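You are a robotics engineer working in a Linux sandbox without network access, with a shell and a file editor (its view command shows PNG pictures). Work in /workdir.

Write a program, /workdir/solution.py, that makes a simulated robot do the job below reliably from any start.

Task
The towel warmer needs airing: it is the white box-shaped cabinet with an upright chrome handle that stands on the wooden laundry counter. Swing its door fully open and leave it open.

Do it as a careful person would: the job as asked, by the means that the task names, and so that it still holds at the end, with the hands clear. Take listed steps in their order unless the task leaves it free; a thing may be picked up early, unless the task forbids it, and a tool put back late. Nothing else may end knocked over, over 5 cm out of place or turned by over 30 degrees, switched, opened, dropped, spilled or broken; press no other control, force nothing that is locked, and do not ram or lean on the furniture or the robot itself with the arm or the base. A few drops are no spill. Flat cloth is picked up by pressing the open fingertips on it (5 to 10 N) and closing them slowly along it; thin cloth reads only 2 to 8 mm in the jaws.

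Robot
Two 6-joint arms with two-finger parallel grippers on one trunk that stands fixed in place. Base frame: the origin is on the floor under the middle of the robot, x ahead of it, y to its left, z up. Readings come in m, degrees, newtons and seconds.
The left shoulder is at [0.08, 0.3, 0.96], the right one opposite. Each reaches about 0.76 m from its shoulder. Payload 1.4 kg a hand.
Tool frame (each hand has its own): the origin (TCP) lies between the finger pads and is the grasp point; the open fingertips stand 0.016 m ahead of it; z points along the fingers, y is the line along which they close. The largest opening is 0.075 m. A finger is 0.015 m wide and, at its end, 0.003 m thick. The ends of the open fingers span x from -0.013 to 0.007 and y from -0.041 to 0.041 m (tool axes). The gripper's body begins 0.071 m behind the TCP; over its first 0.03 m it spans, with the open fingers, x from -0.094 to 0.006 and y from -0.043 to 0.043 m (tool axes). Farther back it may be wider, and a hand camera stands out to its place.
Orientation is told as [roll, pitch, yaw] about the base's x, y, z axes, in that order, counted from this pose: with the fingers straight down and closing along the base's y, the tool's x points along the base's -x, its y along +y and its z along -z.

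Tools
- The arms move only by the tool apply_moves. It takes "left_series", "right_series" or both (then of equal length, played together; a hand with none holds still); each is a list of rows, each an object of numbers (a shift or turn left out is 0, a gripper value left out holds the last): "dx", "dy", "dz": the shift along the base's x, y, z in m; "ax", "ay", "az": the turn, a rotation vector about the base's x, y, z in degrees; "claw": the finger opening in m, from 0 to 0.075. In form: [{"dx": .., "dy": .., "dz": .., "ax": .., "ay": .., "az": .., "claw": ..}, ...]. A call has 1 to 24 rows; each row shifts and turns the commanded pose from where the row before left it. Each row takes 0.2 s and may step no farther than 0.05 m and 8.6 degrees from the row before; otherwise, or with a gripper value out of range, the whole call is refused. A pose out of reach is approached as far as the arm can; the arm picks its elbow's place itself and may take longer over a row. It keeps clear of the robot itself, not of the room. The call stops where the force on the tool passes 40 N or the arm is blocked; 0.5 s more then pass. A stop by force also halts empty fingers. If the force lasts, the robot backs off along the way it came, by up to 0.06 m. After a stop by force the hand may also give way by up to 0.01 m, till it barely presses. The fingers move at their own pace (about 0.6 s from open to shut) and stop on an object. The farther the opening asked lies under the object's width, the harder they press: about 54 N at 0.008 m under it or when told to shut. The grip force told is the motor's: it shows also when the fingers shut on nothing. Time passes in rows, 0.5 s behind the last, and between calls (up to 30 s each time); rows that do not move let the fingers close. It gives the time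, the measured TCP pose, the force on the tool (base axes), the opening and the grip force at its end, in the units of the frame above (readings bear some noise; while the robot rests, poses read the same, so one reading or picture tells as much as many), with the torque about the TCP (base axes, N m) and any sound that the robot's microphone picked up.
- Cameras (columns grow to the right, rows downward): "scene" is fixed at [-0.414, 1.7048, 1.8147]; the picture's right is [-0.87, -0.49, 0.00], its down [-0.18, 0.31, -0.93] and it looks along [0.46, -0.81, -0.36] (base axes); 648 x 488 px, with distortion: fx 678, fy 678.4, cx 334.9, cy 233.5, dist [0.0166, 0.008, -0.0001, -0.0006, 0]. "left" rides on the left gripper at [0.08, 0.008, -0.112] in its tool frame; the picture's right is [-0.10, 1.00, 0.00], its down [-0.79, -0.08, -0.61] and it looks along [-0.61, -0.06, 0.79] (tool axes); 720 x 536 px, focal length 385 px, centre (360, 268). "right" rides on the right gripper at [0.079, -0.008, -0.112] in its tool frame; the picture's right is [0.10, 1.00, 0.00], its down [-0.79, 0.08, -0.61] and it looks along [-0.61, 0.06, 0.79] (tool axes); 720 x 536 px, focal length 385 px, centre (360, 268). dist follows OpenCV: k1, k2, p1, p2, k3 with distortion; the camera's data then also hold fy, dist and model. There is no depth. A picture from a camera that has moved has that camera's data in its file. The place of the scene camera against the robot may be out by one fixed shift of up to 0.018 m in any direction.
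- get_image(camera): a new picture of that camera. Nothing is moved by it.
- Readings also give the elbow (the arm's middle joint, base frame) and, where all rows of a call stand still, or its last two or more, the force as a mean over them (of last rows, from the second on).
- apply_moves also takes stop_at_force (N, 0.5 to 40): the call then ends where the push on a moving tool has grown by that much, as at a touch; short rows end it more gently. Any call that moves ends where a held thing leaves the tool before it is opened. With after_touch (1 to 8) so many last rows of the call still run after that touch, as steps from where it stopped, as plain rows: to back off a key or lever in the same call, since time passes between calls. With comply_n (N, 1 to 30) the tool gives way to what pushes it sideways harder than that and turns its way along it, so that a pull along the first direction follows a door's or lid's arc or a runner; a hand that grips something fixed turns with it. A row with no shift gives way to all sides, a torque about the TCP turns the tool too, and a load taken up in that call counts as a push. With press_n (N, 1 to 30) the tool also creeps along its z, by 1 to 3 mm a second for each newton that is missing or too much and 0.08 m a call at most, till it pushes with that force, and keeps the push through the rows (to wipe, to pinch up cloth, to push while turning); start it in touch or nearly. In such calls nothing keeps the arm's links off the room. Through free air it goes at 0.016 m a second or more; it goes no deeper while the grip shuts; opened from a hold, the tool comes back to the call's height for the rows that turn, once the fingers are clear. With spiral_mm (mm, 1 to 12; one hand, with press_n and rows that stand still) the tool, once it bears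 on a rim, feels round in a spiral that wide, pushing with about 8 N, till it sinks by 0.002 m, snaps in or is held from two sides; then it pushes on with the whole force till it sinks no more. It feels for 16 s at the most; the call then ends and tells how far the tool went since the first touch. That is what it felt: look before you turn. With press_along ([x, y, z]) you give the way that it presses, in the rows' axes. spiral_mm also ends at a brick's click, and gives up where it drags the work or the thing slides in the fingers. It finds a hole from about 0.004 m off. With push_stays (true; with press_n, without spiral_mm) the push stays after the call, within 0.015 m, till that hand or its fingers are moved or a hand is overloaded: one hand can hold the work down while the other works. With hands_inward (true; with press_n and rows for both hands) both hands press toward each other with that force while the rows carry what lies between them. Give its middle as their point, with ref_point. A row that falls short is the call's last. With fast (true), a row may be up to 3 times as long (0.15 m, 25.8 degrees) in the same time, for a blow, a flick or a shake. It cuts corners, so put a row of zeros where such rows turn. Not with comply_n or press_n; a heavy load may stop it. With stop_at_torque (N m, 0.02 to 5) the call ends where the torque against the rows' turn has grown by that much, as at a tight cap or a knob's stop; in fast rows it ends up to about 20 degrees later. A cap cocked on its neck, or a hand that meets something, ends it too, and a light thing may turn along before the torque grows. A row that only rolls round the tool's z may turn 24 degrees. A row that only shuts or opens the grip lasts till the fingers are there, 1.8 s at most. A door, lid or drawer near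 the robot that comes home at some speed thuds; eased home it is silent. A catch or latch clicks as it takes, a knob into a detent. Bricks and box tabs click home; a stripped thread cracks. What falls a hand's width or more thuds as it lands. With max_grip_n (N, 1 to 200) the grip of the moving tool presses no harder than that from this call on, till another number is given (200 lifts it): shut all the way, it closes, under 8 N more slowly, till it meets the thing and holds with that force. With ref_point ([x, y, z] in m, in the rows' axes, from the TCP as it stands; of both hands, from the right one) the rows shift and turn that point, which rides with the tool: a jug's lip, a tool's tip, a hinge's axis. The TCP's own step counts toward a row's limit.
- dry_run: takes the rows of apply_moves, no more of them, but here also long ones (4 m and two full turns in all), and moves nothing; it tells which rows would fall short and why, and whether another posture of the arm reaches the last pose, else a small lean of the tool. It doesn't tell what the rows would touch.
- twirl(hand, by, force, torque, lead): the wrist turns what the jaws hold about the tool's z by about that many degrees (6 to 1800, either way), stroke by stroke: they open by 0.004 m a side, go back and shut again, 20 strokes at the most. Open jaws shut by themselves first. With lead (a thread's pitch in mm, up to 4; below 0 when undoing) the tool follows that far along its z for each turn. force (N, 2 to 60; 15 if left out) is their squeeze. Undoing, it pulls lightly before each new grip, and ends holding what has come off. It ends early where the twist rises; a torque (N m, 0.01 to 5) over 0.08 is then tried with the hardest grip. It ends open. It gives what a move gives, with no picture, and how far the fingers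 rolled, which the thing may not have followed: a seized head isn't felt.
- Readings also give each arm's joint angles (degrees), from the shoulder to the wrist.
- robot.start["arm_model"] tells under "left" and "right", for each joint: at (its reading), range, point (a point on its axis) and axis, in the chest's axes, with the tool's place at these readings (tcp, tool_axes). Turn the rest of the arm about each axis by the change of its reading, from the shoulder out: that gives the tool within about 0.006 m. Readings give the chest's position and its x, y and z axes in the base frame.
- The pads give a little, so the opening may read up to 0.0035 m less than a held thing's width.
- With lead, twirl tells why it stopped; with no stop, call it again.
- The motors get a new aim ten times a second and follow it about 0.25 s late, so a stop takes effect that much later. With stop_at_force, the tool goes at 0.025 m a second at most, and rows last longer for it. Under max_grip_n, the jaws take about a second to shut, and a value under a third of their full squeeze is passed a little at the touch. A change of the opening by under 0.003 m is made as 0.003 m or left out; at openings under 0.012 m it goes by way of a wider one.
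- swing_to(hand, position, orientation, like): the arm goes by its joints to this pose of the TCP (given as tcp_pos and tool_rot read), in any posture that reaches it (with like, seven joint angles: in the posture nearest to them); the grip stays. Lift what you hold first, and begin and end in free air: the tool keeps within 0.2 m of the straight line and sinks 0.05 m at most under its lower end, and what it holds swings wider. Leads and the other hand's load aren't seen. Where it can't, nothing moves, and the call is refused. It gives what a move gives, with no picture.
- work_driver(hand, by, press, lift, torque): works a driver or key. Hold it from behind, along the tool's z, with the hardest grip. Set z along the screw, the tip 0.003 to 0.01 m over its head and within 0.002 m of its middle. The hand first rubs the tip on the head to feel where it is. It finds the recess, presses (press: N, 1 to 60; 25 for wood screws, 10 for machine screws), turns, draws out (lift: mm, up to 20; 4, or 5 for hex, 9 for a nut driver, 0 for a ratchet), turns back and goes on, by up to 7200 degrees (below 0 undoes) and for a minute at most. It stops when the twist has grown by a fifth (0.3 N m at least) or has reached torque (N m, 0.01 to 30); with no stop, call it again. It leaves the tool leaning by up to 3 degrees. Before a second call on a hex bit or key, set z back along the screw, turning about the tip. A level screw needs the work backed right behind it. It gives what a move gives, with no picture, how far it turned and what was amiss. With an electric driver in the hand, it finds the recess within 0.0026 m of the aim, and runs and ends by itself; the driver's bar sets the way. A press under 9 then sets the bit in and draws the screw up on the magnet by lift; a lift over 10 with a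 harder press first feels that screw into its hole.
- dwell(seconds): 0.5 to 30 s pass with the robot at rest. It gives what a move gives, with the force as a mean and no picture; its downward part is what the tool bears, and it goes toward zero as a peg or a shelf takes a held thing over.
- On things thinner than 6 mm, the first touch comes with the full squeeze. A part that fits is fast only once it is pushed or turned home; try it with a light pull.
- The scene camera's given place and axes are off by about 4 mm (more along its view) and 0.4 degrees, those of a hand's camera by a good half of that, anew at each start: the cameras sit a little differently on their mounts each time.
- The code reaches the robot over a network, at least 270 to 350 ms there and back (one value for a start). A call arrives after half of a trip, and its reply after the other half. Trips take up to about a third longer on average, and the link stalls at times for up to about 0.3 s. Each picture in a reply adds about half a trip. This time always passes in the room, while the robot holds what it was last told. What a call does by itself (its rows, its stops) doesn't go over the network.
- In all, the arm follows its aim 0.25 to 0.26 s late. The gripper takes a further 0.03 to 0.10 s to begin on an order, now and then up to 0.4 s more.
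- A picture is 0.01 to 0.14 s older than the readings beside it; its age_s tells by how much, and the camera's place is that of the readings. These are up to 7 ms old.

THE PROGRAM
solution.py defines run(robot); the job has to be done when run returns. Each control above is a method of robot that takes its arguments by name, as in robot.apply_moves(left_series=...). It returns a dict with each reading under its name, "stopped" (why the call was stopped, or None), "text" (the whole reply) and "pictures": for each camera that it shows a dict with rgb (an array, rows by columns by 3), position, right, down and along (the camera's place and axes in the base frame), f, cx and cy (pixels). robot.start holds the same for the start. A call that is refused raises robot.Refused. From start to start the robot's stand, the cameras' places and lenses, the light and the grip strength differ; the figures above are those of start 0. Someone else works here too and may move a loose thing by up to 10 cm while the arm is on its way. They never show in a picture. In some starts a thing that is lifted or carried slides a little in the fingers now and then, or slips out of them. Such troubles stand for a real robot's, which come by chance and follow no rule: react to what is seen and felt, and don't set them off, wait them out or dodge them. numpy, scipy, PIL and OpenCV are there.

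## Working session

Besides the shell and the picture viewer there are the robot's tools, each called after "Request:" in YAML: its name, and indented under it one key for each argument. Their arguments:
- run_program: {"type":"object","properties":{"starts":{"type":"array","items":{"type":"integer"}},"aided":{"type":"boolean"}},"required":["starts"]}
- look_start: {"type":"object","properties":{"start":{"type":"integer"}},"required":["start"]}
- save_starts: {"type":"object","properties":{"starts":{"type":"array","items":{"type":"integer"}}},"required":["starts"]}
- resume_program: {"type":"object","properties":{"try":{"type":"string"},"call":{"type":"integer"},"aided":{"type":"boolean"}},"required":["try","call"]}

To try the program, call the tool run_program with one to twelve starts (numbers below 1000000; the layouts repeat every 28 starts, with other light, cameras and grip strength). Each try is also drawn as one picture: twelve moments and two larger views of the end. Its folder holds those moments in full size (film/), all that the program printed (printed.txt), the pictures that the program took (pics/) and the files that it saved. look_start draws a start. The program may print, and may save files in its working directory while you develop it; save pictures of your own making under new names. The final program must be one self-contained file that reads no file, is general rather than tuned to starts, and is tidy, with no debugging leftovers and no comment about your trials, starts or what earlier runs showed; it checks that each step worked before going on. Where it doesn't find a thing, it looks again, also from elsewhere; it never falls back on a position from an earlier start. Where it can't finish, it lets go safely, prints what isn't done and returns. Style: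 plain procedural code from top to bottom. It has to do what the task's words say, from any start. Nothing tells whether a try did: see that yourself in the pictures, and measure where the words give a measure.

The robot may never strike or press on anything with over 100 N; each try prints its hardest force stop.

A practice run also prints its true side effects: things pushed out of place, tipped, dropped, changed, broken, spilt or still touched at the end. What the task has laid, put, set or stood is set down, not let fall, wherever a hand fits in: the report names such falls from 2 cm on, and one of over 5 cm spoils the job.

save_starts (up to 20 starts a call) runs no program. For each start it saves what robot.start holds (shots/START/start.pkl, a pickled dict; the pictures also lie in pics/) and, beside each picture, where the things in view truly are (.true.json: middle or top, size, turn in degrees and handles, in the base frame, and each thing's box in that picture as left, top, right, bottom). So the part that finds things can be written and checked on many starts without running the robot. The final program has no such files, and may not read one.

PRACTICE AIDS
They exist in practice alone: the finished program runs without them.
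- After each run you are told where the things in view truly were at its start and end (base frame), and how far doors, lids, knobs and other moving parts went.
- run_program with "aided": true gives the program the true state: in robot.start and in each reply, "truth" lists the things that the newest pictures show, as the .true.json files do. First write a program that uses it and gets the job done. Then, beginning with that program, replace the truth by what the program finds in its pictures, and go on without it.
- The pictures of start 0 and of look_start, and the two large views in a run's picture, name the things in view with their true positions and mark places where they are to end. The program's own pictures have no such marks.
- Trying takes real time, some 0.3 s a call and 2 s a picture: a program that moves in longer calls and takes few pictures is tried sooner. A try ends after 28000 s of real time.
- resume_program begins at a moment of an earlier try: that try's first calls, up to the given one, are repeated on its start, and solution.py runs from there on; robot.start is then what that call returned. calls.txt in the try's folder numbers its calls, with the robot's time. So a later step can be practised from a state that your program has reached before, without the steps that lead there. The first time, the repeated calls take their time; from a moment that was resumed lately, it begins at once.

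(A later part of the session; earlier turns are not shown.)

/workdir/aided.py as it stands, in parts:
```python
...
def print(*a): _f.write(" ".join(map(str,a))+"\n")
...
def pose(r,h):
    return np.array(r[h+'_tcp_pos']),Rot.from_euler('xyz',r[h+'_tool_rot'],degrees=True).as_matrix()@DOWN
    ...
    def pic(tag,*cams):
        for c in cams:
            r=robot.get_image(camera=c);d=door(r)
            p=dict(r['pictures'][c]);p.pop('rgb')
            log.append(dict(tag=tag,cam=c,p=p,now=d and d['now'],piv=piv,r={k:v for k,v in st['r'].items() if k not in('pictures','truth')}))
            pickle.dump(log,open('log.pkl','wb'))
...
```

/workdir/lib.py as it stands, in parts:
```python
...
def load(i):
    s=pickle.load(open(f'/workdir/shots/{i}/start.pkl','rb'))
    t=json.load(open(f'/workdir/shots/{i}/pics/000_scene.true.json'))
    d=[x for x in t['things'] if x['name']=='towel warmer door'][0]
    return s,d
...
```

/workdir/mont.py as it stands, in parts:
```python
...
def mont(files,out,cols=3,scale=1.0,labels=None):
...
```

Request:
run_program:
  starts: [3,6,9,14,17,30,32,36]
  aided: true

```text
start 3: the program ran to its end; ended at 52 s after 31 calls; force stops 0; side effects: none; picture: runs/005_start3/film.png
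truly, at the start (base frame, m): towel warmer door middle [0.818, -0.253, 1.079], turned to 0.0 degrees (shut 0.0, open 110.0); blue flannel middle [0.396, -0.621, 0.948], its own corners [[0.394, -0.843, 0.948], [0.609, -0.631, 0.95], [0.401, -0.41, 0.949], [0.185, -0.622, 0.949]], 100% lying open; table ironing board middle [0.366, -0.652, 0.912], turned -135.0 degrees; capsules drawer middle [0.434, -0.625, 0.744], slid to 0.0 (shut 0.0, open 0.37); towel warmer switch middle [0.712, -0.359, 0.914], turned to -7.0 degrees (shut -7.0, open 7.0)
truly, at the end (base frame, m): towel warmer door middle [0.854, 0.088, 1.079], turned to 110.0 degrees (shut 0.0, open 110.0); towel warmer switch middle [0.712, -0.359, 0.914], turned to -7.0 degrees (shut -7.0, open 7.0); blue flannel middle [0.396, -0.621, 0.948], its own corners [[0.394, -0.843, 0.948], [0.609, -0.631, 0.95], [0.401, -0.41, 0.949], [0.185, -0.622, 0.949]], 100% lying open; table ironing board middle [0.366, -0.652, 0.912], turned -135.0 degrees; bath salt crystal middle [0.754, -0.111, 0.884], turned 82.0 degrees
truly, parts that move: towel warmer door turns from 0 (shut) to 110 (open) degrees: 0 at the start, 0 to 110 on the way, 110 at the end; capsules drawer slides from 0 (shut) to 370 (open) mm: 0 at the start, 0 to 0 on the way, 0 at the end; towel warmer switch turns from -7 (shut) to 7 (open) degrees: -7 at the start, -7 to -7 on the way, -7 at the end; pegs drawer slides from 0 (shut) to 370 (open) mm: 0 at the start, 0 to 0 on the way, 0 at the end; tumble dryer start button slides from 0 (shut) to 2 (open) mm: -0 at the start, -0 to -0 on the way, -0 at the end; tumble dryer program dial turns from 0 (shut) to 315 (open) degrees: -0 at the start, -0 to -0 on the way, -0 at the end

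start 6: the program ran to its end; ended at 53 s after 31 calls; force stops 0; side effects: none; picture: runs/005_start6/film.png
truly, at the start (base frame, m): towel warmer door middle [0.818, -0.253, 1.079], turned to 0.0 degrees (shut 0.0, open 110.0); blue flannel middle [0.396, -0.621, 0.948], its own corners [[0.394, -0.843, 0.948], [0.609, -0.631, 0.95], [0.401, -0.41, 0.949], [0.185, -0.622, 0.949]], 100% lying open; table ironing board middle [0.366, -0.652, 0.912], turned -135.0 degrees; capsules drawer middle [0.434, -0.625, 0.744], slid to 0.0 (shut 0.0, open 0.37); towel warmer switch middle [0.712, -0.359, 0.914], turned to -7.0 degrees (shut -7.0, open 7.0)
truly, at the end (base frame, m): towel warmer door middle [0.849, 0.085, 1.079], turned to 108.4 degrees (shut 0.0, open 110.0); towel warmer switch middle [0.712, -0.359, 0.914], turned to -7.0 degrees (shut -7.0, open 7.0); blue flannel middle [0.396, -0.621, 0.948], its own corners [[0.394, -0.843, 0.948], [0.609, -0.631, 0.95], [0.401, -0.41, 0.949], [0.185, -0.622, 0.949]], 100% lying open; table ironing board middle [0.366, -0.652, 0.912], turned -135.0 degrees; bath salt crystal middle [0.754, -0.111, 0.884], turned 82.0 degrees
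truly, parts that move: towel warmer door turns from 0 (shut) to 110 (open) degrees: 0 at the start, 0 to 108.4 on the way, 108.4 at the end; capsules drawer slides from 0 (shut) to 370 (open) mm: 0 at the start, 0 to 0 on the way, 0 at the end; towel warmer switch turns from -7 (shut) to 7 (open) degrees: -7 at the start, -7 to -7 on the way, -7 at the end; pegs drawer slides from 0 (shut) to 370 (open) mm: 0 at the start, 0 to 0 on the way, 0 at the end; tumble dryer start button slides from 0 (shut) to 2 (open) mm: -0 at the start, -0 to -0 on the way, -0 at the end; tumble dryer power button slides from 0 (shut) to 2 (open) mm: -0 at the start, -0 to -0 on the way, -0 at the end; tumble dryer program dial turns from 0 (shut) to 315 (open) degrees: -0 at the start, -0 to -0 on the way, -0 at the end

start 9: the program ran to its end; ended at 53 s after 31 calls; force stops 0; side effects: none; picture: runs/005_start9/film.png
truly, at the start (base frame, m): towel warmer door middle [0.747, -0.253, 1.079], turned to 0.0 degrees (shut 0.0, open 110.0); towel warmer switch middle [0.642, -0.359, 0.914], turned to -7.0 degrees (shut -7.0, open 7.0); bath salt crystal middle [0.683, -0.111, 0.884], turned 82.0 degrees; bath salt crystal middle [0.712, -0.075, 0.883], turned 68.0 degrees; pegs drawer middle [0.717, -0.272, 0.744], slid to 0.0 (shut 0.0, open 0.37); bath salt crystal middle [0.741, -0.051, 0.884], turned 55.0 degrees; blue flannel middle [0.326, -0.621, 0.948], its own corners [[0.323, -0.843, 0.948], [0.538, -0.631, 0.95], [0.33, -0.41, 0.949], [0.115, -0.622, 0.949]], 100% lying open; table ironing board middle [0.296, -0.652, 0.912], turned -135.0 degrees; capsules drawer middle [0.363, -0.625, 0.744], slid to 0.0 (shut 0.0, open 0.37)
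truly, at the end (base frame, m): towel warmer door middle [0.783, 0.088, 1.079], turned to 110.0 degrees (shut 0.0, open 110.0); bath salt crystal middle [0.683, -0.111, 0.884], turned 82.0 degrees; bath salt crystal middle [0.706, -0.139, 0.883], turned 84.0 degrees; blue flannel middle [0.326, -0.621, 0.948], its own corners [[0.323, -0.843, 0.948], [0.538, -0.631, 0.95], [0.33, -0.41, 0.949], [0.115, -0.622, 0.949]], 100% lying open; bath salt crystal middle [0.712, -0.075, 0.883], turned 68.0 degrees; table ironing board middle [0.296, -0.652, 0.912], turned -135.0 degrees; bath salt crystal middle [0.74, -0.102, 0.883], turned 96.0 degrees
truly, parts that move: towel warmer door turns from 0 (shut) to 110 (open) degrees: 0 at the start, 0 to 110 on the way, 110 at the end; towel warmer switch turns from -7 (shut) to 7 (open) degrees: -7 at the start, -7 to -7 on the way, -7 at the end; pegs drawer slides from 0 (shut) to 370 (open) mm: 0 at the start, 0 to 0 on the way, 0 at the end; capsules drawer slides from 0 (shut) to 370 (open) mm: 0 at the start, 0 to 0 on the way, 0 at the end; tumble dryer start button slides from 0 (shut) to 2 (open) mm: -0 at the start, -0 to -0 on the way, -0 at the end; tumble dryer power button slides from 0 (shut) to 2 (open) mm: -0 at the start, -0 to -0 on the way, -0 at the end; tumble dryer program dial turns from 0 (shut) to 315 (open) degrees: -0 at the start, -0 to -0 on the way, -0 at the end

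start 14: the program ran to its end; ended at 54 s after 31 calls; force stops 0; side effects: none; picture: runs/005_start14/film.png
truly, at the start (base frame, m): towel warmer door middle [0.782, -0.147, 1.079], turned to 0.0 degrees (shut 0.0, open 110.0); blue flannel middle [0.361, -0.515, 0.948], its own corners [[0.359, -0.737, 0.948], [0.574, -0.525, 0.95], [0.365, -0.305, 0.949], [0.15, -0.516, 0.949]], 100% lying open; table ironing board middle [0.331, -0.546, 0.912], turned -135.0 degrees; capsules drawer middle [0.399, -0.519, 0.744], slid to 0.0 (shut 0.0, open 0.37); iron heat dial middle [0.506, -0.739, 0.959], turned to 0.0 degrees (shut 0.0, open 270.0); iron middle [0.516, -0.728, 0.956], turned -135.0 degrees
truly, at the end (base frame, m): towel warmer door middle [0.819, 0.194, 1.079], turned to 110.0 degrees (shut 0.0, open 110.0); blue flannel middle [0.361, -0.515, 0.948], its own corners [[0.359, -0.737, 0.948], [0.574, -0.525, 0.95], [0.365, -0.305, 0.949], [0.15, -0.516, 0.949]], 100% lying open; table ironing board middle [0.331, -0.546, 0.912], turned -135.0 degrees; towel warmer switch middle [0.677, -0.253, 0.914], turned to -7.0 degrees (shut -7.0, open 7.0)
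truly, parts that move: towel warmer door turns from 0 (shut) to 110 (open) degrees: 0 at the start, 0 to 110 on the way, 110 at the end; capsules drawer slides from 0 (shut) to 370 (open) mm: 0 at the start, 0 to 0 on the way, 0 at the end; iron heat dial turns from 0 (shut) to 270 (open) degrees: 0 at the start, 0 to 0 on the way, 0 at the end; towel warmer switch turns from -7 (shut) to 7 (open) degrees: -7 at the start, -7 to -7 on the way, -7 at the end; pegs drawer slides from 0 (shut) to 370 (open) mm: 0 at the start, 0 to 0 on the way, 0 at the end; tumble dryer start button slides from 0 (shut) to 2 (open) mm: -0 at the start, -0 to -0 on the way, -0 at the end; tumble dryer program dial turns from 0 (shut) to 315 (open) degrees: -0 at the start, -0 to -0 on the way, -0 at the end

start 17: the program ran to its end; ended at 54 s after 31 calls; force stops 0; side effects: none; picture: runs/005_start17/film.png
truly, at the start (base frame, m): towel warmer door middle [0.782, -0.218, 1.079], turned to 0.0 degrees (shut 0.0, open 110.0); blue flannel middle [0.361, -0.586, 0.948], its own corners [[0.359, -0.808, 0.948], [0.574, -0.596, 0.95], [0.365, -0.375, 0.949], [0.15, -0.587, 0.949]], 100% lying open; table ironing board middle [0.331, -0.617, 0.912], turned -135.0 degrees; capsules drawer middle [0.399, -0.59, 0.744], slid to 0.0 (shut 0.0, open 0.37)
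truly, at the end (base frame, m): towel warmer door middle [0.819, 0.123, 1.079], turned to 110.0 degrees (shut 0.0, open 110.0); towel warmer switch middle [0.677, -0.324, 0.914], turned to -7.0 degrees (shut -7.0, open 7.0); blue flannel middle [0.361, -0.586, 0.948], its own corners [[0.359, -0.808, 0.948], [0.574, -0.596, 0.95], [0.365, -0.375, 0.949], [0.15, -0.587, 0.949]], 100% lying open; table ironing board middle [0.331, -0.617, 0.912], turned -135.0 degrees; bath salt crystal middle [0.718, -0.076, 0.884], turned 82.0 degrees; bath salt crystal middle [0.742, -0.104, 0.883], turned 84.0 degrees
truly, parts that move: towel warmer door turns from 0 (shut) to 110 (open) degrees: 0 at the start, 0 to 110 on the way, 110 at the end; capsules drawer slides from 0 (shut) to 370 (open) mm: 0 at the start, 0 to 0 on the way, 0 at the end; towel warmer switch turns from -7 (shut) to 7 (open) degrees: -7 at the start, -7 to -7 on the way, -7 at the end; pegs drawer slides from 0 (shut) to 370 (open) mm: 0 at the start, 0 to 0 on the way, 0 at the end; tumble dryer start button slides from 0 (shut) to 2 (open) mm: -0 at the start, -0 to -0 on the way, -0 at the end; tumble dryer power button slides from 0 (shut) to 2 (open) mm: -0 at the start, -0 to -0 on the way, -0 at the end

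start 30: the program ran to its end; ended at 53 s after 31 calls; force stops 0; side effects: none; picture: runs/005_start30/film.png
truly, at the start (base frame, m): towel warmer door middle [0.747, -0.183, 1.079], turned to 0.0 degrees (shut 0.0, open 110.0); blue flannel middle [0.326, -0.55, 0.948], its own corners [[0.323, -0.772, 0.948], [0.538, -0.56, 0.95], [0.329, -0.34, 0.949], [0.115, -0.551, 0.949]], 100% lying open; table ironing board middle [0.296, -0.581, 0.912], turned -135.0 degrees; capsules drawer middle [0.363, -0.554, 0.744], slid to 0.0 (shut 0.0, open 0.37); iron heat dial middle [0.47, -0.774, 0.959], turned to 0.0 degrees (shut 0.0, open 270.0); iron middle [0.481, -0.764, 0.956], turned -135.0 degrees
truly, at the end (base frame, m): towel warmer door middle [0.783, 0.159, 1.079], turned to 110.0 degrees (shut 0.0, open 110.0); towel warmer switch middle [0.642, -0.288, 0.914], turned to -7.0 degrees (shut -7.0, open 7.0); blue flannel middle [0.326, -0.55, 0.948], its own corners [[0.323, -0.772, 0.948], [0.538, -0.56, 0.95], [0.329, -0.34, 0.949], [0.115, -0.551, 0.949]], 100% lying open; table ironing board middle [0.296, -0.581, 0.912], turned -135.0 degrees; bath salt crystal middle [0.683, -0.04, 0.884], turned 82.0 degrees; bath salt crystal middle [0.706, -0.069, 0.883], turned 84.0 degrees
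truly, parts that move: towel warmer door turns from 0 (shut) to 110 (open) degrees: 0 at the start, 0 to 110 on the way, 110 at the end; capsules drawer slides from 0 (shut) to 370 (open) mm: 0 at the start, 0 to 0 on the way, 0 at the end; iron heat dial turns from 0 (shut) to 270 (open) degrees: 0 at the start, 0 to 0 on the way, 0 at the end; towel warmer switch turns from -7 (shut) to 7 (open) degrees: -7 at the start, -7 to -7 on the way, -7 at the end; pegs drawer slides from 0 (shut) to 370 (open) mm: 0 at the start, 0 to 0 on the way, 0 at the end; tumble dryer start button slides from 0 (shut) to 2 (open) mm: -0 at the start, -0 to -0 on the way, -0 at the end; tumble dryer power button slides from 0 (shut) to 2 (open) mm: -0 at the start, -0 to -0 on the way, -0 at the end; tumble dryer program dial turns from 0 (shut) to 315 (open) degrees: -0 at the start, -0 to -0 on the way, -0 at the end

start 32: the program ran to its end; ended at 52 s after 31 calls; force stops 0; side effects: none; picture: runs/005_start32/film.png
truly, at the start (base frame, m): towel warmer door middle [0.747, -0.253, 1.079], turned to 0.0 degrees (shut 0.0, open 110.0); towel warmer switch middle [0.642, -0.359, 0.914], turned to -7.0 degrees (shut -7.0, open 7.0); bath salt crystal middle [0.683, -0.111, 0.884], turned 82.0 degrees; bath salt crystal middle [0.706, -0.139, 0.883], turned 84.0 degrees; bath salt crystal middle [0.712, -0.075, 0.883], turned 68.0 degrees; pegs drawer middle [0.717, -0.272, 0.744], slid to 0.0 (shut 0.0, open 0.37); bath salt crystal middle [0.74, -0.102, 0.883], turned 96.0 degrees; bath salt crystal middle [0.741, -0.051, 0.884], turned 55.0 degrees; blue flannel middle [0.326, -0.621, 0.948], its own corners [[0.323, -0.843, 0.948], [0.538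, -0.631, 0.95], [0.33, -0.41, 0.949], [0.115, -0.622, 0.949]], 100% lying open; bath salt crystal middle [0.769, -0.077, 0.883], turned 74.0 degrees; table ironing board middle [0.296, -0.652, 0.912], turned -135.0 degrees; capsules drawer middle [0.363, -0.625, 0.744], slid to 0.0 (shut 0.0, open 0.37)
truly, at the end (base frame, m): towel warmer door middle [0.783, 0.088, 1.079], turned to 110.0 degrees (shut 0.0, open 110.0); bath salt crystal middle [0.683, -0.111, 0.884], turned 82.0 degrees; bath salt crystal middle [0.706, -0.139, 0.883], turned 84.0 degrees; bath salt crystal middle [0.712, -0.075, 0.883], turned 68.0 degrees; bath salt crystal middle [0.74, -0.102, 0.883], turned 96.0 degrees
truly, parts that move: towel warmer door turns from 0 (shut) to 110 (open) degrees: 0 at the start, 0 to 110 on the way, 110 at the end; towel warmer switch turns from -7 (shut) to 7 (open) degrees: -7 at the start, -7 to -7 on the way, -7 at the end; pegs drawer slides from 0 (shut) to 370 (open) mm: 0 at the start, 0 to 0 on the way, 0 at the end; capsules drawer slides from 0 (shut) to 370 (open) mm: 0 at the start, 0 to 0 on the way, 0 at the end; tumble dryer start button slides from 0 (shut) to 2 (open) mm: -0 at the start, -0 to -0 on the way, -0 at the end; tumble dryer power button slides from 0 (shut) to 2 (open) mm: -0 at the start, -0 to -0 on the way, -0 at the end; tumble dryer program dial turns from 0 (shut) to 315 (open) degrees: -0 at the start, -0 to -0 on the way, -0 at the end

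start 36: the program ran to its end; ended at 54 s after 31 calls; force stops 0; side effects: none; picture: runs/005_start36/film.png
truly, at the start (base frame, m): towel warmer door middle [0.782, -0.218, 1.079], turned to 0.0 degrees (shut 0.0, open 110.0); blue flannel middle [0.361, -0.586, 0.948], its own corners [[0.359, -0.808, 0.948], [0.574, -0.596, 0.95], [0.365, -0.375, 0.949], [0.15, -0.587, 0.949]], 100% lying open; table ironing board middle [0.331, -0.617, 0.912], turned -135.0 degrees; capsules drawer middle [0.399, -0.59, 0.744], slid to 0.0 (shut 0.0, open 0.37); towel warmer switch middle [0.677, -0.324, 0.914], turned to -7.0 degrees (shut -7.0, open 7.0)
truly, at the end (base frame, m): towel warmer door middle [0.819, 0.123, 1.079], turned to 110.0 degrees (shut 0.0, open 110.0); towel warmer switch middle [0.677, -0.324, 0.914], turned to -7.0 degrees (shut -7.0, open 7.0); blue flannel middle [0.361, -0.586, 0.948], its own corners [[0.359, -0.808, 0.948], [0.574, -0.596, 0.95], [0.365, -0.375, 0.949], [0.15, -0.587, 0.949]], 100% lying open; table ironing board middle [0.331, -0.617, 0.912], turned -135.0 degrees; bath salt crystal middle [0.718, -0.076, 0.884], turned 82.0 degrees
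truly, parts that move: towel warmer door turns from 0 (shut) to 110 (open) degrees: 0 at the start, 0 to 110 on the way, 110 at the end; capsules drawer slides from 0 (shut) to 370 (open) mm: 0 at the start, 0 to 0 on the way, 0 at the end; towel warmer switch turns from -7 (shut) to 7 (open) degrees: -7 at the start, -7 to -7 on the way, -7 at the end; pegs drawer slides from 0 (shut) to 370 (open) mm: 0 at the start, 0 to 0 on the way, 0 at the end; tumble dryer start button slides from 0 (shut) to 2 (open) mm: -0 at the start, -0 to -0 on the way, -0 at the end; tumble dryer power button slides from 0 (shut) to 2 (open) mm: -0 at the start, -0 to -0 on the way, -0 at the end; tumble dryer program dial turns from 0 (shut) to 315 (open) degrees: -0 at the start, -0 to -0 on the way, -0 at the end
```

```bash
cd /workdir; cut -c1-200 runs/005_start6/trace.txt; for s in 3 9 14 17 30 32 36; do echo $s $(grep angle runs/005_start$s/trace.txt | cut -c7-11) $(grep '^pull' runs/005_start$s/trace.txt | head -1 | grep -o 'F [^w]*') $(grep '^push' runs/005_start$s/trace.txt | grep -o 'door.*'); done
```

```text
ready 2.5 err [-1.  0.  2.] [ 0.1  0.3 -0. ] F [2.3, -2.4, 3.4] w 0.075 q [7.6, -44.1, 0.0, 135.3, 24.3, 96.9, 3.3] door 0.0 
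ready 5.2 err [0. 1. 1.] [ 0.2 -0.  -0.1] F [1.1, 1.8, 2.9] w 0.075 q [7.4, -44.2, 0.0, 135.6, 23.8, 96.7, 2.9] door 0.0 
look 8.0 err [-5. -2.  0.] [-0.1  0.3  0.3] F [-5.5, -2.0, -4.1] w 0.075 q [14.0, -0.2, 0.0, 111.4, -2.0, 127.2, 11.7] door 0.0 
pre 10.1 err [-5.  2. -3.] [ 0.1  0.6 -0.2] F [-6.7, -0.1, -1.1] w 0.075 q [8.4, 14.6, 0.0, 110.4, -34.3, 123.6, 0.3] door 0.0 
in 12.2 err [-3.  1.  4.] [ 0.  -0.8 -0.3] F [-7.5, -0.4, -1.6] w 0.0601 q [4.5, 24.3, 0.0, 97.0, -32.1, 119.8, 0.0] door 0.0 
claw 13.6 err [-4. -1.  2.] [ 1.1 -1.  -0.9] F [-6.3, 0.0, -0.2] w 0.0115 q [4.3, 24.3, 0.0, 97.0, -31.8, 120.2, 1.2] door -0.0 
pull 15.1 err [ 4. -9.  3.] [ 1.2 -1.7 -1.1] F [6.9, -3.3, -0.2] w 0.0115 q [5.5, 23.6, 0.0, 98.4, -33.2, 121.6, 1.1] door 0.9 
pull 18.8 err [ -0. -13.   1.] [ 2.2 -1.4 -3.1] F [-5.3, -4.8, 0.1] w 0.0118 q [29.6, 20.0, 0.0, 103.5, -33.9, 147.7, 2.2] door 27.8 
claw 20.1 err [-1. -3.  1.] [ 0.8 -0.7 -0.9] F [-2.1, -2.4, -1.7] w 0.0357 q [30.4, 20.0, 0.0, 103.5, -33.9, 146.3, 0.6] door 27.8 
out 21.5 err [ 4.  1. -4.] [0.  0.5 0.1] F [4.2, 2.8, 1.3] w 0.0357 q [35.6, 16.2, 0.0, 108.6, -33.8, 150.5, 0.6] door 28.4 
round 25.0 err [-2.  1. -2.] [ 0.1  0.5 -0.4] F [-5.8, 2.7, -1.3] w 0.0 q [-12.6, -6.9, 0.0, 128.9, -31.5, 52.7, 0.0] door 28.4 
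in 27.1 err [-0. -2.  3.] [-0.1 -0.9 -0.8] F [-8.4, 1.8, -1.2] w 0.0 q [-9.4, 23.4, 0.0, 93.8, -28.2, 41.4, 0.1] door 28.4 
push 31.3 err [-3. -3.  5.] [ 0.8 -0.4 -0.1] F [-7.0, -5.0, -1.6] w 0.0 q [30.0, 37.4, 0.0, 71.8, -20.0, 80.0, 0.5] door 78.2 
back 34.2 err [ 3. -3.  6.] [ 0.5 -0.9 -0.3] F [1.5, 1.1, 1.8] w 0.0 q [6.7, -35.2, 0.0, 127.6, 22.7, 73.6, -7.4] door 78.2 
lup 38.2 err [-4.  1.  0.] [-0.   0.6 -0.5] F [-4.3, 1.4, 1.5] w 0.0 q [38.7, 31.3, 0.0, 85.9, -26.4, 138.2, 0.5] door 78.2 
lpush 41.4 err [-1. -1.  5.] [-0.1 -0.4  0.1] F [-9.5, 2.4, -1.9] w 0.0 q [15.5, 41.3, 0.0, 69.5, -21.3, 115.6, 0.0] door 101.2 
angle 102.25322570468325
lfeel 45.4 err [-26. -16.   5.] [-0.1 -0.6  0.1] F [4.3, -0.2, 0.7] w 0.0 q [12.0, 50.1, 0.0, 54.3, -15.1, 112.0, 0.0] door 108.4 stopped in row 16 (left hand): the force on the tool changed by as muc
t: 45.4
angle 109.25861228647382
lfeel 46.9 err [-25. -15.   6.] [-0.1 -0.5  0.1] F [1.6, -0.9, 0.9] w 0.0 q [11.8, 50.2, 0.0, 53.8, -14.5, 112.0, 0.0] door 108.4 stopped in row 3 (left hand): the force on the tool changed by as much
t: 46.9
angle 109.38949026140207
lfeel 48.3 err [-26. -16.   6.] [-0.  -0.3  0. ] F [8.0, -1.4, 1.6] w 0.0 q [11.9, 50.2, 0.0, 53.6, -14.1, 112.0, 0.0] door 108.4 stopped in row 2 (left hand): the force on the tool changed by as much
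t: 48.3
angle 109.25031037934556
back 51.6 err [2. 0. 2.] [ 0.  -0.5  0.1] F [1.0, -3.4, 2.6] w 0.0 q [7.5, -44.0, 0.0, 135.8, 22.9, 96.9, 3.2] door 108.4 
3 101.9 109.6 109.6 109.6 F [10.5, -0.6, 2.2] door 78.2
9 101.7 110.7 110.7 110.7 F [10.7, -3.9, 0.6] door 79.0
14 101.9 109.6 109.5 109.5 F [10.4, 0.5, 3.2] door 77.7
17 102.2 111.6 111.6 111.6 F [9.6, -0.7, -0.5] door 78.4
30 101.9 109.6 109.6 109.6 F [7.0, -3.9, 0.0] door 78.1
32 102.1 110.9 110.8 110.9 F [7.8, -0.6, 0.4] door 77.3
36 102.1 109.8 109.8 109.8 F [13.0, -1.2, 1.3] door 76.9
```

```bash
cd /workdir; sed -n 18,28p runs/005_start6/calls.txt; cat > solution.py <<'E'
import numpy as np
def run(robot):
    piv=np.array([0.955,-0.095]);p0=np.array(robot.start['left_tcp_pos']);c=0
    for k in range(16):
        a=np.radians(225-102.5-0.6*k-90);d=np.array([np.cos(a),np.sin(a),0])*0.004;c=c+d
        r=robot.apply_moves(left_series=[dict(dx=d[0],dy=d[1])])
        lag=(p0+c-r['left_tcp_pos'])@d/0.004
        print(k,round(lag*1000,1),r['left_ft_force'],[t['now'] for t in r['truth'] if t['name']=='towel warmer door'],r['stopped'])
        if lag>0.012 or r['stopped']:break
    robot.apply_moves(left_series=[dict(dx=-0.02,dy=-0.01)]*3)
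E
```

```text
18 27.1 s apply_moves
19 31.3 s apply_moves
20 34.2 s apply_moves
21 34.5 s get_image
22 35.0 s get_image
23 38.2 s apply_moves
24 41.4 s apply_moves
25 45.4 s apply_moves
26 46.9 s apply_moves
27 48.3 s apply_moves
28 51.6 s apply_moves
```

Request:
resume_program:
  try: "005_start6"
  call: 24
  aided: true

```text
start 6: the program ran to its end; ended at 60 s after 17 calls; force stops 0; side effects: none; picture: runs/006_start6/film.png
truly, at the start (base frame, m): towel warmer door middle [0.818, -0.253, 1.079], turned to 0.0 degrees (shut 0.0, open 110.0); blue flannel middle [0.396, -0.621, 0.948], its own corners [[0.394, -0.843, 0.948], [0.609, -0.631, 0.95], [0.401, -0.41, 0.949], [0.185, -0.622, 0.949]], 100% lying open; table ironing board middle [0.366, -0.652, 0.912], turned -135.0 degrees; capsules drawer middle [0.434, -0.625, 0.744], slid to 0.0 (shut 0.0, open 0.37); towel warmer switch middle [0.712, -0.359, 0.914], turned to -7.0 degrees (shut -7.0, open 7.0)
truly, at the end (base frame, m): towel warmer door middle [0.854, 0.088, 1.079], turned to 110.0 degrees (shut 0.0, open 110.0); bath salt crystal middle [0.811, -0.051, 0.884], turned 55.0 degrees; bath salt crystal middle [0.783, -0.075, 0.883], turned 68.0 degrees; bath salt crystal middle [0.84, -0.077, 0.883], turned 74.0 degrees; bath salt crystal middle [0.754, -0.111, 0.884], turned 82.0 degrees; tumble dryer start button middle [0.872, 0.132, 0.76], slid to -0.0 (shut 0.0, open 0.002); bath salt crystal middle [0.811, -0.102, 0.883], turned 96.0 degrees; bath salt crystal middle [0.777, -0.139, 0.883], turned 84.0 degrees; tumble dryer power button middle [0.947, 0.206, 0.76], slid to -0.0 (shut 0.0, open 0.002); towel warmer switch middle [0.712, -0.359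, 0.914], turned to -7.0 degrees (shut -7.0, open 7.0); blue flannel middle [0.396, -0.621, 0.948], its own corners [[0.394, -0.843, 0.948], [0.609, -0.631, 0.95], [0.401, -0.41, 0.949], [0.185, -0.622, 0.949]], 100% lying open; table ironing board middle [0.366, -0.652, 0.912], turned -135.0 degrees
truly, parts that move: towel warmer door turns from 0 (shut) to 110 (open) degrees: 0 at the start, 0 to 110 on the way, 110 at the end; capsules drawer slides from 0 (shut) to 370 (open) mm: 0 at the start, 0 to 0 on the way, 0 at the end; towel warmer switch turns from -7 (shut) to 7 (open) degrees: -7 at the start, -7 to -7 on the way, -7 at the end; pegs drawer slides from 0 (shut) to 370 (open) mm: 0 at the start, 0 to 0 on the way, 0 at the end; tumble dryer start button slides from 0 (shut) to 2 (open) mm: -0 at the start, -0 to -0 on the way, -0 at the end; tumble dryer power button slides from 0 (shut) to 2 (open) mm: -0 at the start, -0 to -0 on the way, -0 at the end; tumble dryer program dial turns from 0 (shut) to 315 (open) degrees: -0 at the start, -0 to -0 on the way, -0 at the end
0 0.3 [-7.8, 2.0, -1.0] [101.7] None
1 0.5 [-10.9, 2.2, -1.8] [102.2] None
2 0.7 [-7.5, 1.2, -1.4] [102.9] None
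3 1.3 [-7.2, 0.8, -1.2] [103.4] None
4 1.0 [-6.9, 1.3, -1.7] [104.1] None
5 0.7 [-9.1, 1.3, -2.2] [104.8] None
6 1.8 [-8.9, 1.1, -2.0] [105.2] None
7 1.2 [-8.2, 0.9, -0.9] [106.0] None
8 1.5 [-9.3, 1.1, -1.0] [106.6] None
9 1.5 [-9.5, 1.9, -1.9] [107.2] None
10 -0.0 [-10.0, 2.2, -1.9] [108.1] None
11 0.9 [-10.1, 1.7, -3.0] [108.5] None
12 0.5 [-15.6, 3.0, -3.3] [109.2] None
13 0.8 [-9.4, 1.8, -1.1] [109.8] None
14 3.4 [-16.7, 2.3, -3.4] [110.0] None
15 6.8 [-21.0, 2.2, -1.6] [110.0] None
```

```bash
cd /workdir; cat > data.py <<'E'
import glob,pickle,cv2,numpy as np,os
def runs(pat='runs/00[45]_*'):
    out=[]
    for d in sorted(glob.glob('/workdir/'+pat)):
        if not os.path.exists(d+'/log.pkl'):continue
        log=pickle.load(open(d+'/log.pkl','rb'))
        fs=[f for f in sorted(glob.glob(d+'/pics/*.png')) if not os.path.basename(f).startswith('000')]
        assert len(fs)==len(log),(d,len(fs),len(log))
        for f,l in zip(fs,log):
            l['p']['rgb']=cv2.imread(f)[...,::-1].copy();l['f']=f;l['run']=d.split('/')[-1];out.append(l)
    return out
def truth_pose(piv,th=0):
    a=np.radians(225-th)
    return np.array([piv[0]+.383*np.cos(a)+.04*np.sin(a),piv[1]+.383*np.sin(a)-.04*np.cos(a),1.08,225-th,0,0])
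E
cat > vis.py <<'E'
import cv2
import numpy as np
from scipy.spatial.transform import Rotation

X, Y, Z = np.eye(3)
GRIP = np.array([0.383, -0.040, 0.0])
D=dict(x0=-0.001,x1=0.416,y0=-0.002,y1=0.021,z0=-0.139,z1=0.138,r=0.007,back=0.30,foot=-0.190,hx=0.383,tube=0.006,ros=0.0105,rz=0.05,b1=0.022,b2=0.037,b2z=0.036,b3=0.043,lx0=0.112,lx1=0.182,lz=0.100)

def rod(start, end, count, side_a, side_b, radius, weight=1.0):
    t=np.subtract(end,start);t=t/np.linalg.norm(t)
    return [np.r_[np.add(start,np.subtract(end,start)*k), t, side_a, side_b, radius, weight] for k in (np.arange(count)+.5)/count]

def box_edges(low, high, radius, counts):
    low=np.add(low,radius);high=np.subtract(high,radius);out=[]
    for axis in range(3):
        a,b=(axis+1)%3,(axis+2)%3
        for sa in (-1,1):
            for sb in (-1,1):
                s=low.copy();s[a]=high[a] if sa>0 else low[a];s[b]=high[b] if sb>0 else low[b]
                e=s.copy();e[axis]=high[axis]
                if counts[axis]: out+=rod(s,e,counts[axis],sa*np.eye(3)[a],sb*np.eye(3)[b],radius)
    return out

def build(D):
    g=type('g',(),D)
    door=box_edges([g.x0,g.y0,g.z0],[g.x1,g.y1,g.z1],g.r,(16,0,12))
    bow=[(0,g.rz),(g.b1,g.rz),(g.b2,g.b2z),(g.b3,0.012)]
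    bow=[np.array([g.hx,-n,z]) for n,z in bow+[(n,-z) for n,z in bow[::-1]]]
    handle=[]
    for a,b in zip(bow,bow[1:]):
        for s in (X,-X):
            handle+=rod(a,b,2,s,s,g.tube)
    for z in (g.rz,-g.rz):
        for a in np.radians(np.arange(0,360,45)):
            o=np.array([np.cos(a),0,np.sin(a)])
            handle.append(np.r_[np.array([g.hx,g.y0,z])+g.ros*o,np.cross(o,Y),o,o,0,1])
    body=[e for e in box_edges([g.x0,g.y1,g.foot],[g.x1,g.back,g.z1],g.r,(10,8,8)) if e[1]>0.04 or e[2]<g.z0]
    logo=np.array([[x,g.y0,g.lz] for x in np.linspace(g.lx0+.004,g.lx1-.004,8)])
    plain=np.array([[x,0,z] for x in np.linspace(0.04,0.33,8) for z in np.linspace(-0.105,0.065,5)]+[[x,0,0.105] for x in (0.05,0.25,0.31,0.37)])
    return dict(door=np.array(door+handle),shut=np.array(door+handle+body),logo=logo,plain=plain)
M=build(D)

def prepare(pic, on_hand):
    rgb=cv2.GaussianBlur(pic['rgb'].astype(np.float32),(0,0),1.1)
    level=np.percentile(rgb,90)
    rgb=np.log(rgb+0.25*level)*400
    gx,gy=cv2.Sobel(rgb,cv2.CV_32F,1,0),cv2.Sobel(rgb,cv2.CV_32F,0,1)
    k=np.argmax(gx*gx+gy*gy,2)[...,None]
    gx,gy=np.take_along_axis(gx,k,2)[...,0],np.take_along_axis(gy,k,2)[...,0]
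    edges=cv2.Canny(gx.astype(np.int16),gy.astype(np.int16),35,70,L2gradient=True)>0
    seen=np.ones(edges.shape,bool)
    if on_hand:
        dark=(pic['rgb'].max(2)<0.4*level).astype(np.uint8)
        dark=cv2.morphologyEx(dark,cv2.MORPH_OPEN,np.ones((5,5),np.uint8))
        dark[int(.8*len(dark)):]=1
        lab=cv2.connectedComponents(dark)[1]
        seen=cv2.dilate((lab==lab[-1,0]).astype(np.uint8),np.ones((11,11),np.uint8))==0
    seen[[0,-1]]=False;seen[:,[0,-1]]=False
    edges&=seen
    ang=np.arctan2(gy,gx)
    masks=[edges&(np.abs(np.cos(ang-b*np.pi/8))>np.cos(np.radians(20))) for b in range(8)]+[edges]
    dist=np.array([cv2.distanceTransform((~m).astype(np.uint8),cv2.DIST_L2,5) for m in masks])
    return dict(pic,dist=dist,seen=seen)

def pixels(view,v):
    z=np.maximum(v[...,2],1e-3)
    x,y=np.clip(v[...,0]/z,-3,3),np.clip(v[...,1]/z,-3,3)
    if view.get('dist_') is not None:
        k1,k2,p1,p2,k3=view['dist_'];r=np.minimum(x*x+y*y,1);g=1+r*(k1+r*(k2+r*k3))
        x,y=x*g+2*p1*x*y+p2*(r+2*x*x),y*g+p1*(r+2*y*y)+2*p2*x*y
    h,w=view['seen'].shape
    return np.clip(view.get('fy',view['f'])*y+view['cy']+.5,0,h-1).astype(int),np.clip(view['f']*x+view['cx']+.5,0,w-1).astype(int)

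def score(view,poses,part,tol,detail=False,M=M):
    R=Rotation.from_euler('zxy',poses[:,3:],degrees=True).as_matrix()
    eye=(np.einsum('ni,nij->nj',view['position']-poses[:,:3],R)+GRIP).astype(np.float32)[:,None]
    A=(R.transpose(0,2,1)@np.array([view['right'],view['down'],view['along']]).T).astype(np.float32)
    E=M[part].astype(np.float32)
    p,t,a,b,r=E[:,:3],E[:,3:6],E[:,6:9],E[:,9:12],E[:,12:13]
    v=p-eye
    front=eye[...,1]<0
    m=np.cross(t,v);m/=np.linalg.norm(m,axis=2,keepdims=True)*np.where((m*(a+b)).sum(2,keepdims=True)<0,-1,1).astype(np.float32)
    ish=(a==b).all(1)
    show=np.where(ish,front,(v*a).sum(2)*(v*b).sum(2)<0)
    i,j=pixels(view,(v+r*m)@A);mc=m@A
    k=np.rint(np.arctan2(mc[...,1],mc[...,0])*8/np.pi).astype(int)%8
    show=show&view['seen'][i,j]
    hit=1/(1+(view['dist'][k,i,j]/tol)**2)
    li,lj=pixels(view,(M['logo'].astype(np.float32)-eye)@A)
    ls=view['seen'][li,lj]&front;lh=1/(1+(view['dist'][8,li,lj]/max(tol,2))**2)
    pi,pj=pixels(view,(M['plain'].astype(np.float32)-eye)@A)
    ps=view['seen'][pi,pj];ph=np.minimum(view['dist'][8,pi,pj]/5,1)
    tot=((hit-.35)*show).sum(1)+2*((lh-.35)*ls).sum(1)+2*((ph-.85)*ps).sum(1)
    if detail:
        f=lambda h,s:((h*s).sum()/max(s.sum(),1),int(s.sum()))
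        return tot[0],dict(edge=f(hit[0],show[0]&~ish),handle=f(hit[0],show[0]&ish),logo=f(lh[0],ls[0]),plain=f(ph[0],ps[0])),(i[0],j[0],show[0],hit[0],li[0],lj[0])
    return tot

def scores(view,poses,part,tol,M=M):
    return np.concatenate([score(view,poses[i:i+500],part,tol,M=M) for i in range(0,len(poses),500)])

def fit(view,centre,spread,part,count,seed=0,M=M,tols=(8,6,4,3,2,1.5),pop=150,gens=10):
    rng=np.random.default_rng(seed);spread=np.array(spread)
    P=centre+spread*rng.uniform(-1,1,(count,6))
    P=P[np.argsort(-scores(view,P,part,tols[0],M))[:pop]]
    for tol in tols:
        S=scores(view,P,part,tol,M)
        for _ in range(gens):
            n=len(P);best=np.argsort(-S)[rng.integers(0,n//6,n)]
            T=P+rng.uniform(.2,.8,(n,1))*(P[best]-P+P[rng.permutation(n)]-P[rng.permutation(n)])
            T=np.clip(T,centre-spread,centre+spread)
            s=scores(view,T,part,tol,M);w=s>S;P[w],S[w]=T[w],s[w]
    return P[np.argmax(S)]

def prep(p,hand):
    v=prepare(p,hand);v['dist_']=p.get('dist');return v
def draw(view,pose,part,sc=1,M=M,edges=True):
    t,d,(i,j,s,h,li,lj)=score(view,pose[None],part,1.5,True,M)
    im=view['rgb'][...,::-1].copy()
    if edges: im[view['dist'][8]==0]=(255,128,0);im[~view['seen']]//=2
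    im=cv2.resize(im,None,fx=sc,fy=sc,interpolation=cv2.INTER_CUBIC)
    for a,b,c in zip(i[s],j[s],h[s]):cv2.circle(im,(int((b+.5)*sc),int((a+.5)*sc)),2,(0,200,0) if c>.45 else (0,0,255),-1)
    for a,b in zip(li,lj):cv2.circle(im,(int((b+.5)*sc),int((a+.5)*sc)),1,(255,0,255),-1)
    return im
def fmt(view,pose,part,M=M):
    t,d,_=score(view,pose[None],part,2,True,M)
    return f'{t:6.1f} '+' '.join(f'{k} {v[0]:.2f}/{v[1]}' for k,v in d.items())
E
cat > t1.py <<'E'
from vis import *;from data import *;from mont import mont;import time
np.set_printoptions(precision=1,suppress=True,linewidth=200)
L=runs();ims=[]
for l in L:
    if l['run'] not in('004_start0','004_start23'):continue
    if l['tag'] not in('ready','look','pre'):continue
    hand=l['cam']!='scene';v=prep(l['p'],hand);T=truth_pose(l['piv']);t=time.time()
    p=fit(v,T,[.03,.03,.03]+([8,8,8] if hand else [3,.7,.7]),'shut',4000)
    print(l['run'],l['tag'],l['cam'],(p-T)*[1000,1000,1000,1,1,1],fmt(v,p,'shut'),round(time.time()-t,1))
    ims.append(draw(v,p,'shut'))
mont(ims,'view/a.png',3,0.9)
E
python3 t1.py
```

```text
004_start0 ready scene [  8.8 -24.9   7.7   0.9  -0.7  -0.7]   89.6 edge 0.85/101 handle 0.73/44 logo 0.90/8 plain 1.00/44 0.4
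004_start0 ready right [-2.9  1.  23.7 -0.1  0.8 -3.6]   64.1 edge 0.74/76 handle 0.63/44 logo 0.88/8 plain 1.00/44 0.4
004_start0 look right [-1.9 -0.5 15.7  0.1  1.3 -3.1]   49.2 edge 0.84/63 handle 0.46/44 logo 0.80/2 plain 1.00/40 0.4
004_start0 pre right [ 0.2 -6.  16.1 -0.1 -2.  -5.1]   40.9 edge 0.66/39 handle 0.57/44 logo 0.87/8 plain 1.00/36 0.4
004_start23 ready scene [ 3.3 17.1 21.5  0.6  0.2 -0.1]   76.9 edge 0.90/76 handle 0.65/44 logo 0.90/8 plain 1.00/44 0.4
004_start23 ready right [ 6.6 -0.8 11.1 -0.2  2.8 -1.2]   54.7 edge 0.77/69 handle 0.53/44 logo 0.79/8 plain 0.99/39 0.4
004_start23 look right [ 6.6 -2.2  5.4  0.   2.7 -1.9]   49.5 edge 0.84/57 handle 0.47/44 logo 0.82/4 plain 1.00/41 0.4
004_start23 pre right [ 6.1 -6.2 10.4  0.8  1.4 -2.4]   40.9 edge 0.81/32 handle 0.53/44 logo 0.89/8 plain 1.00/32 0.4
```

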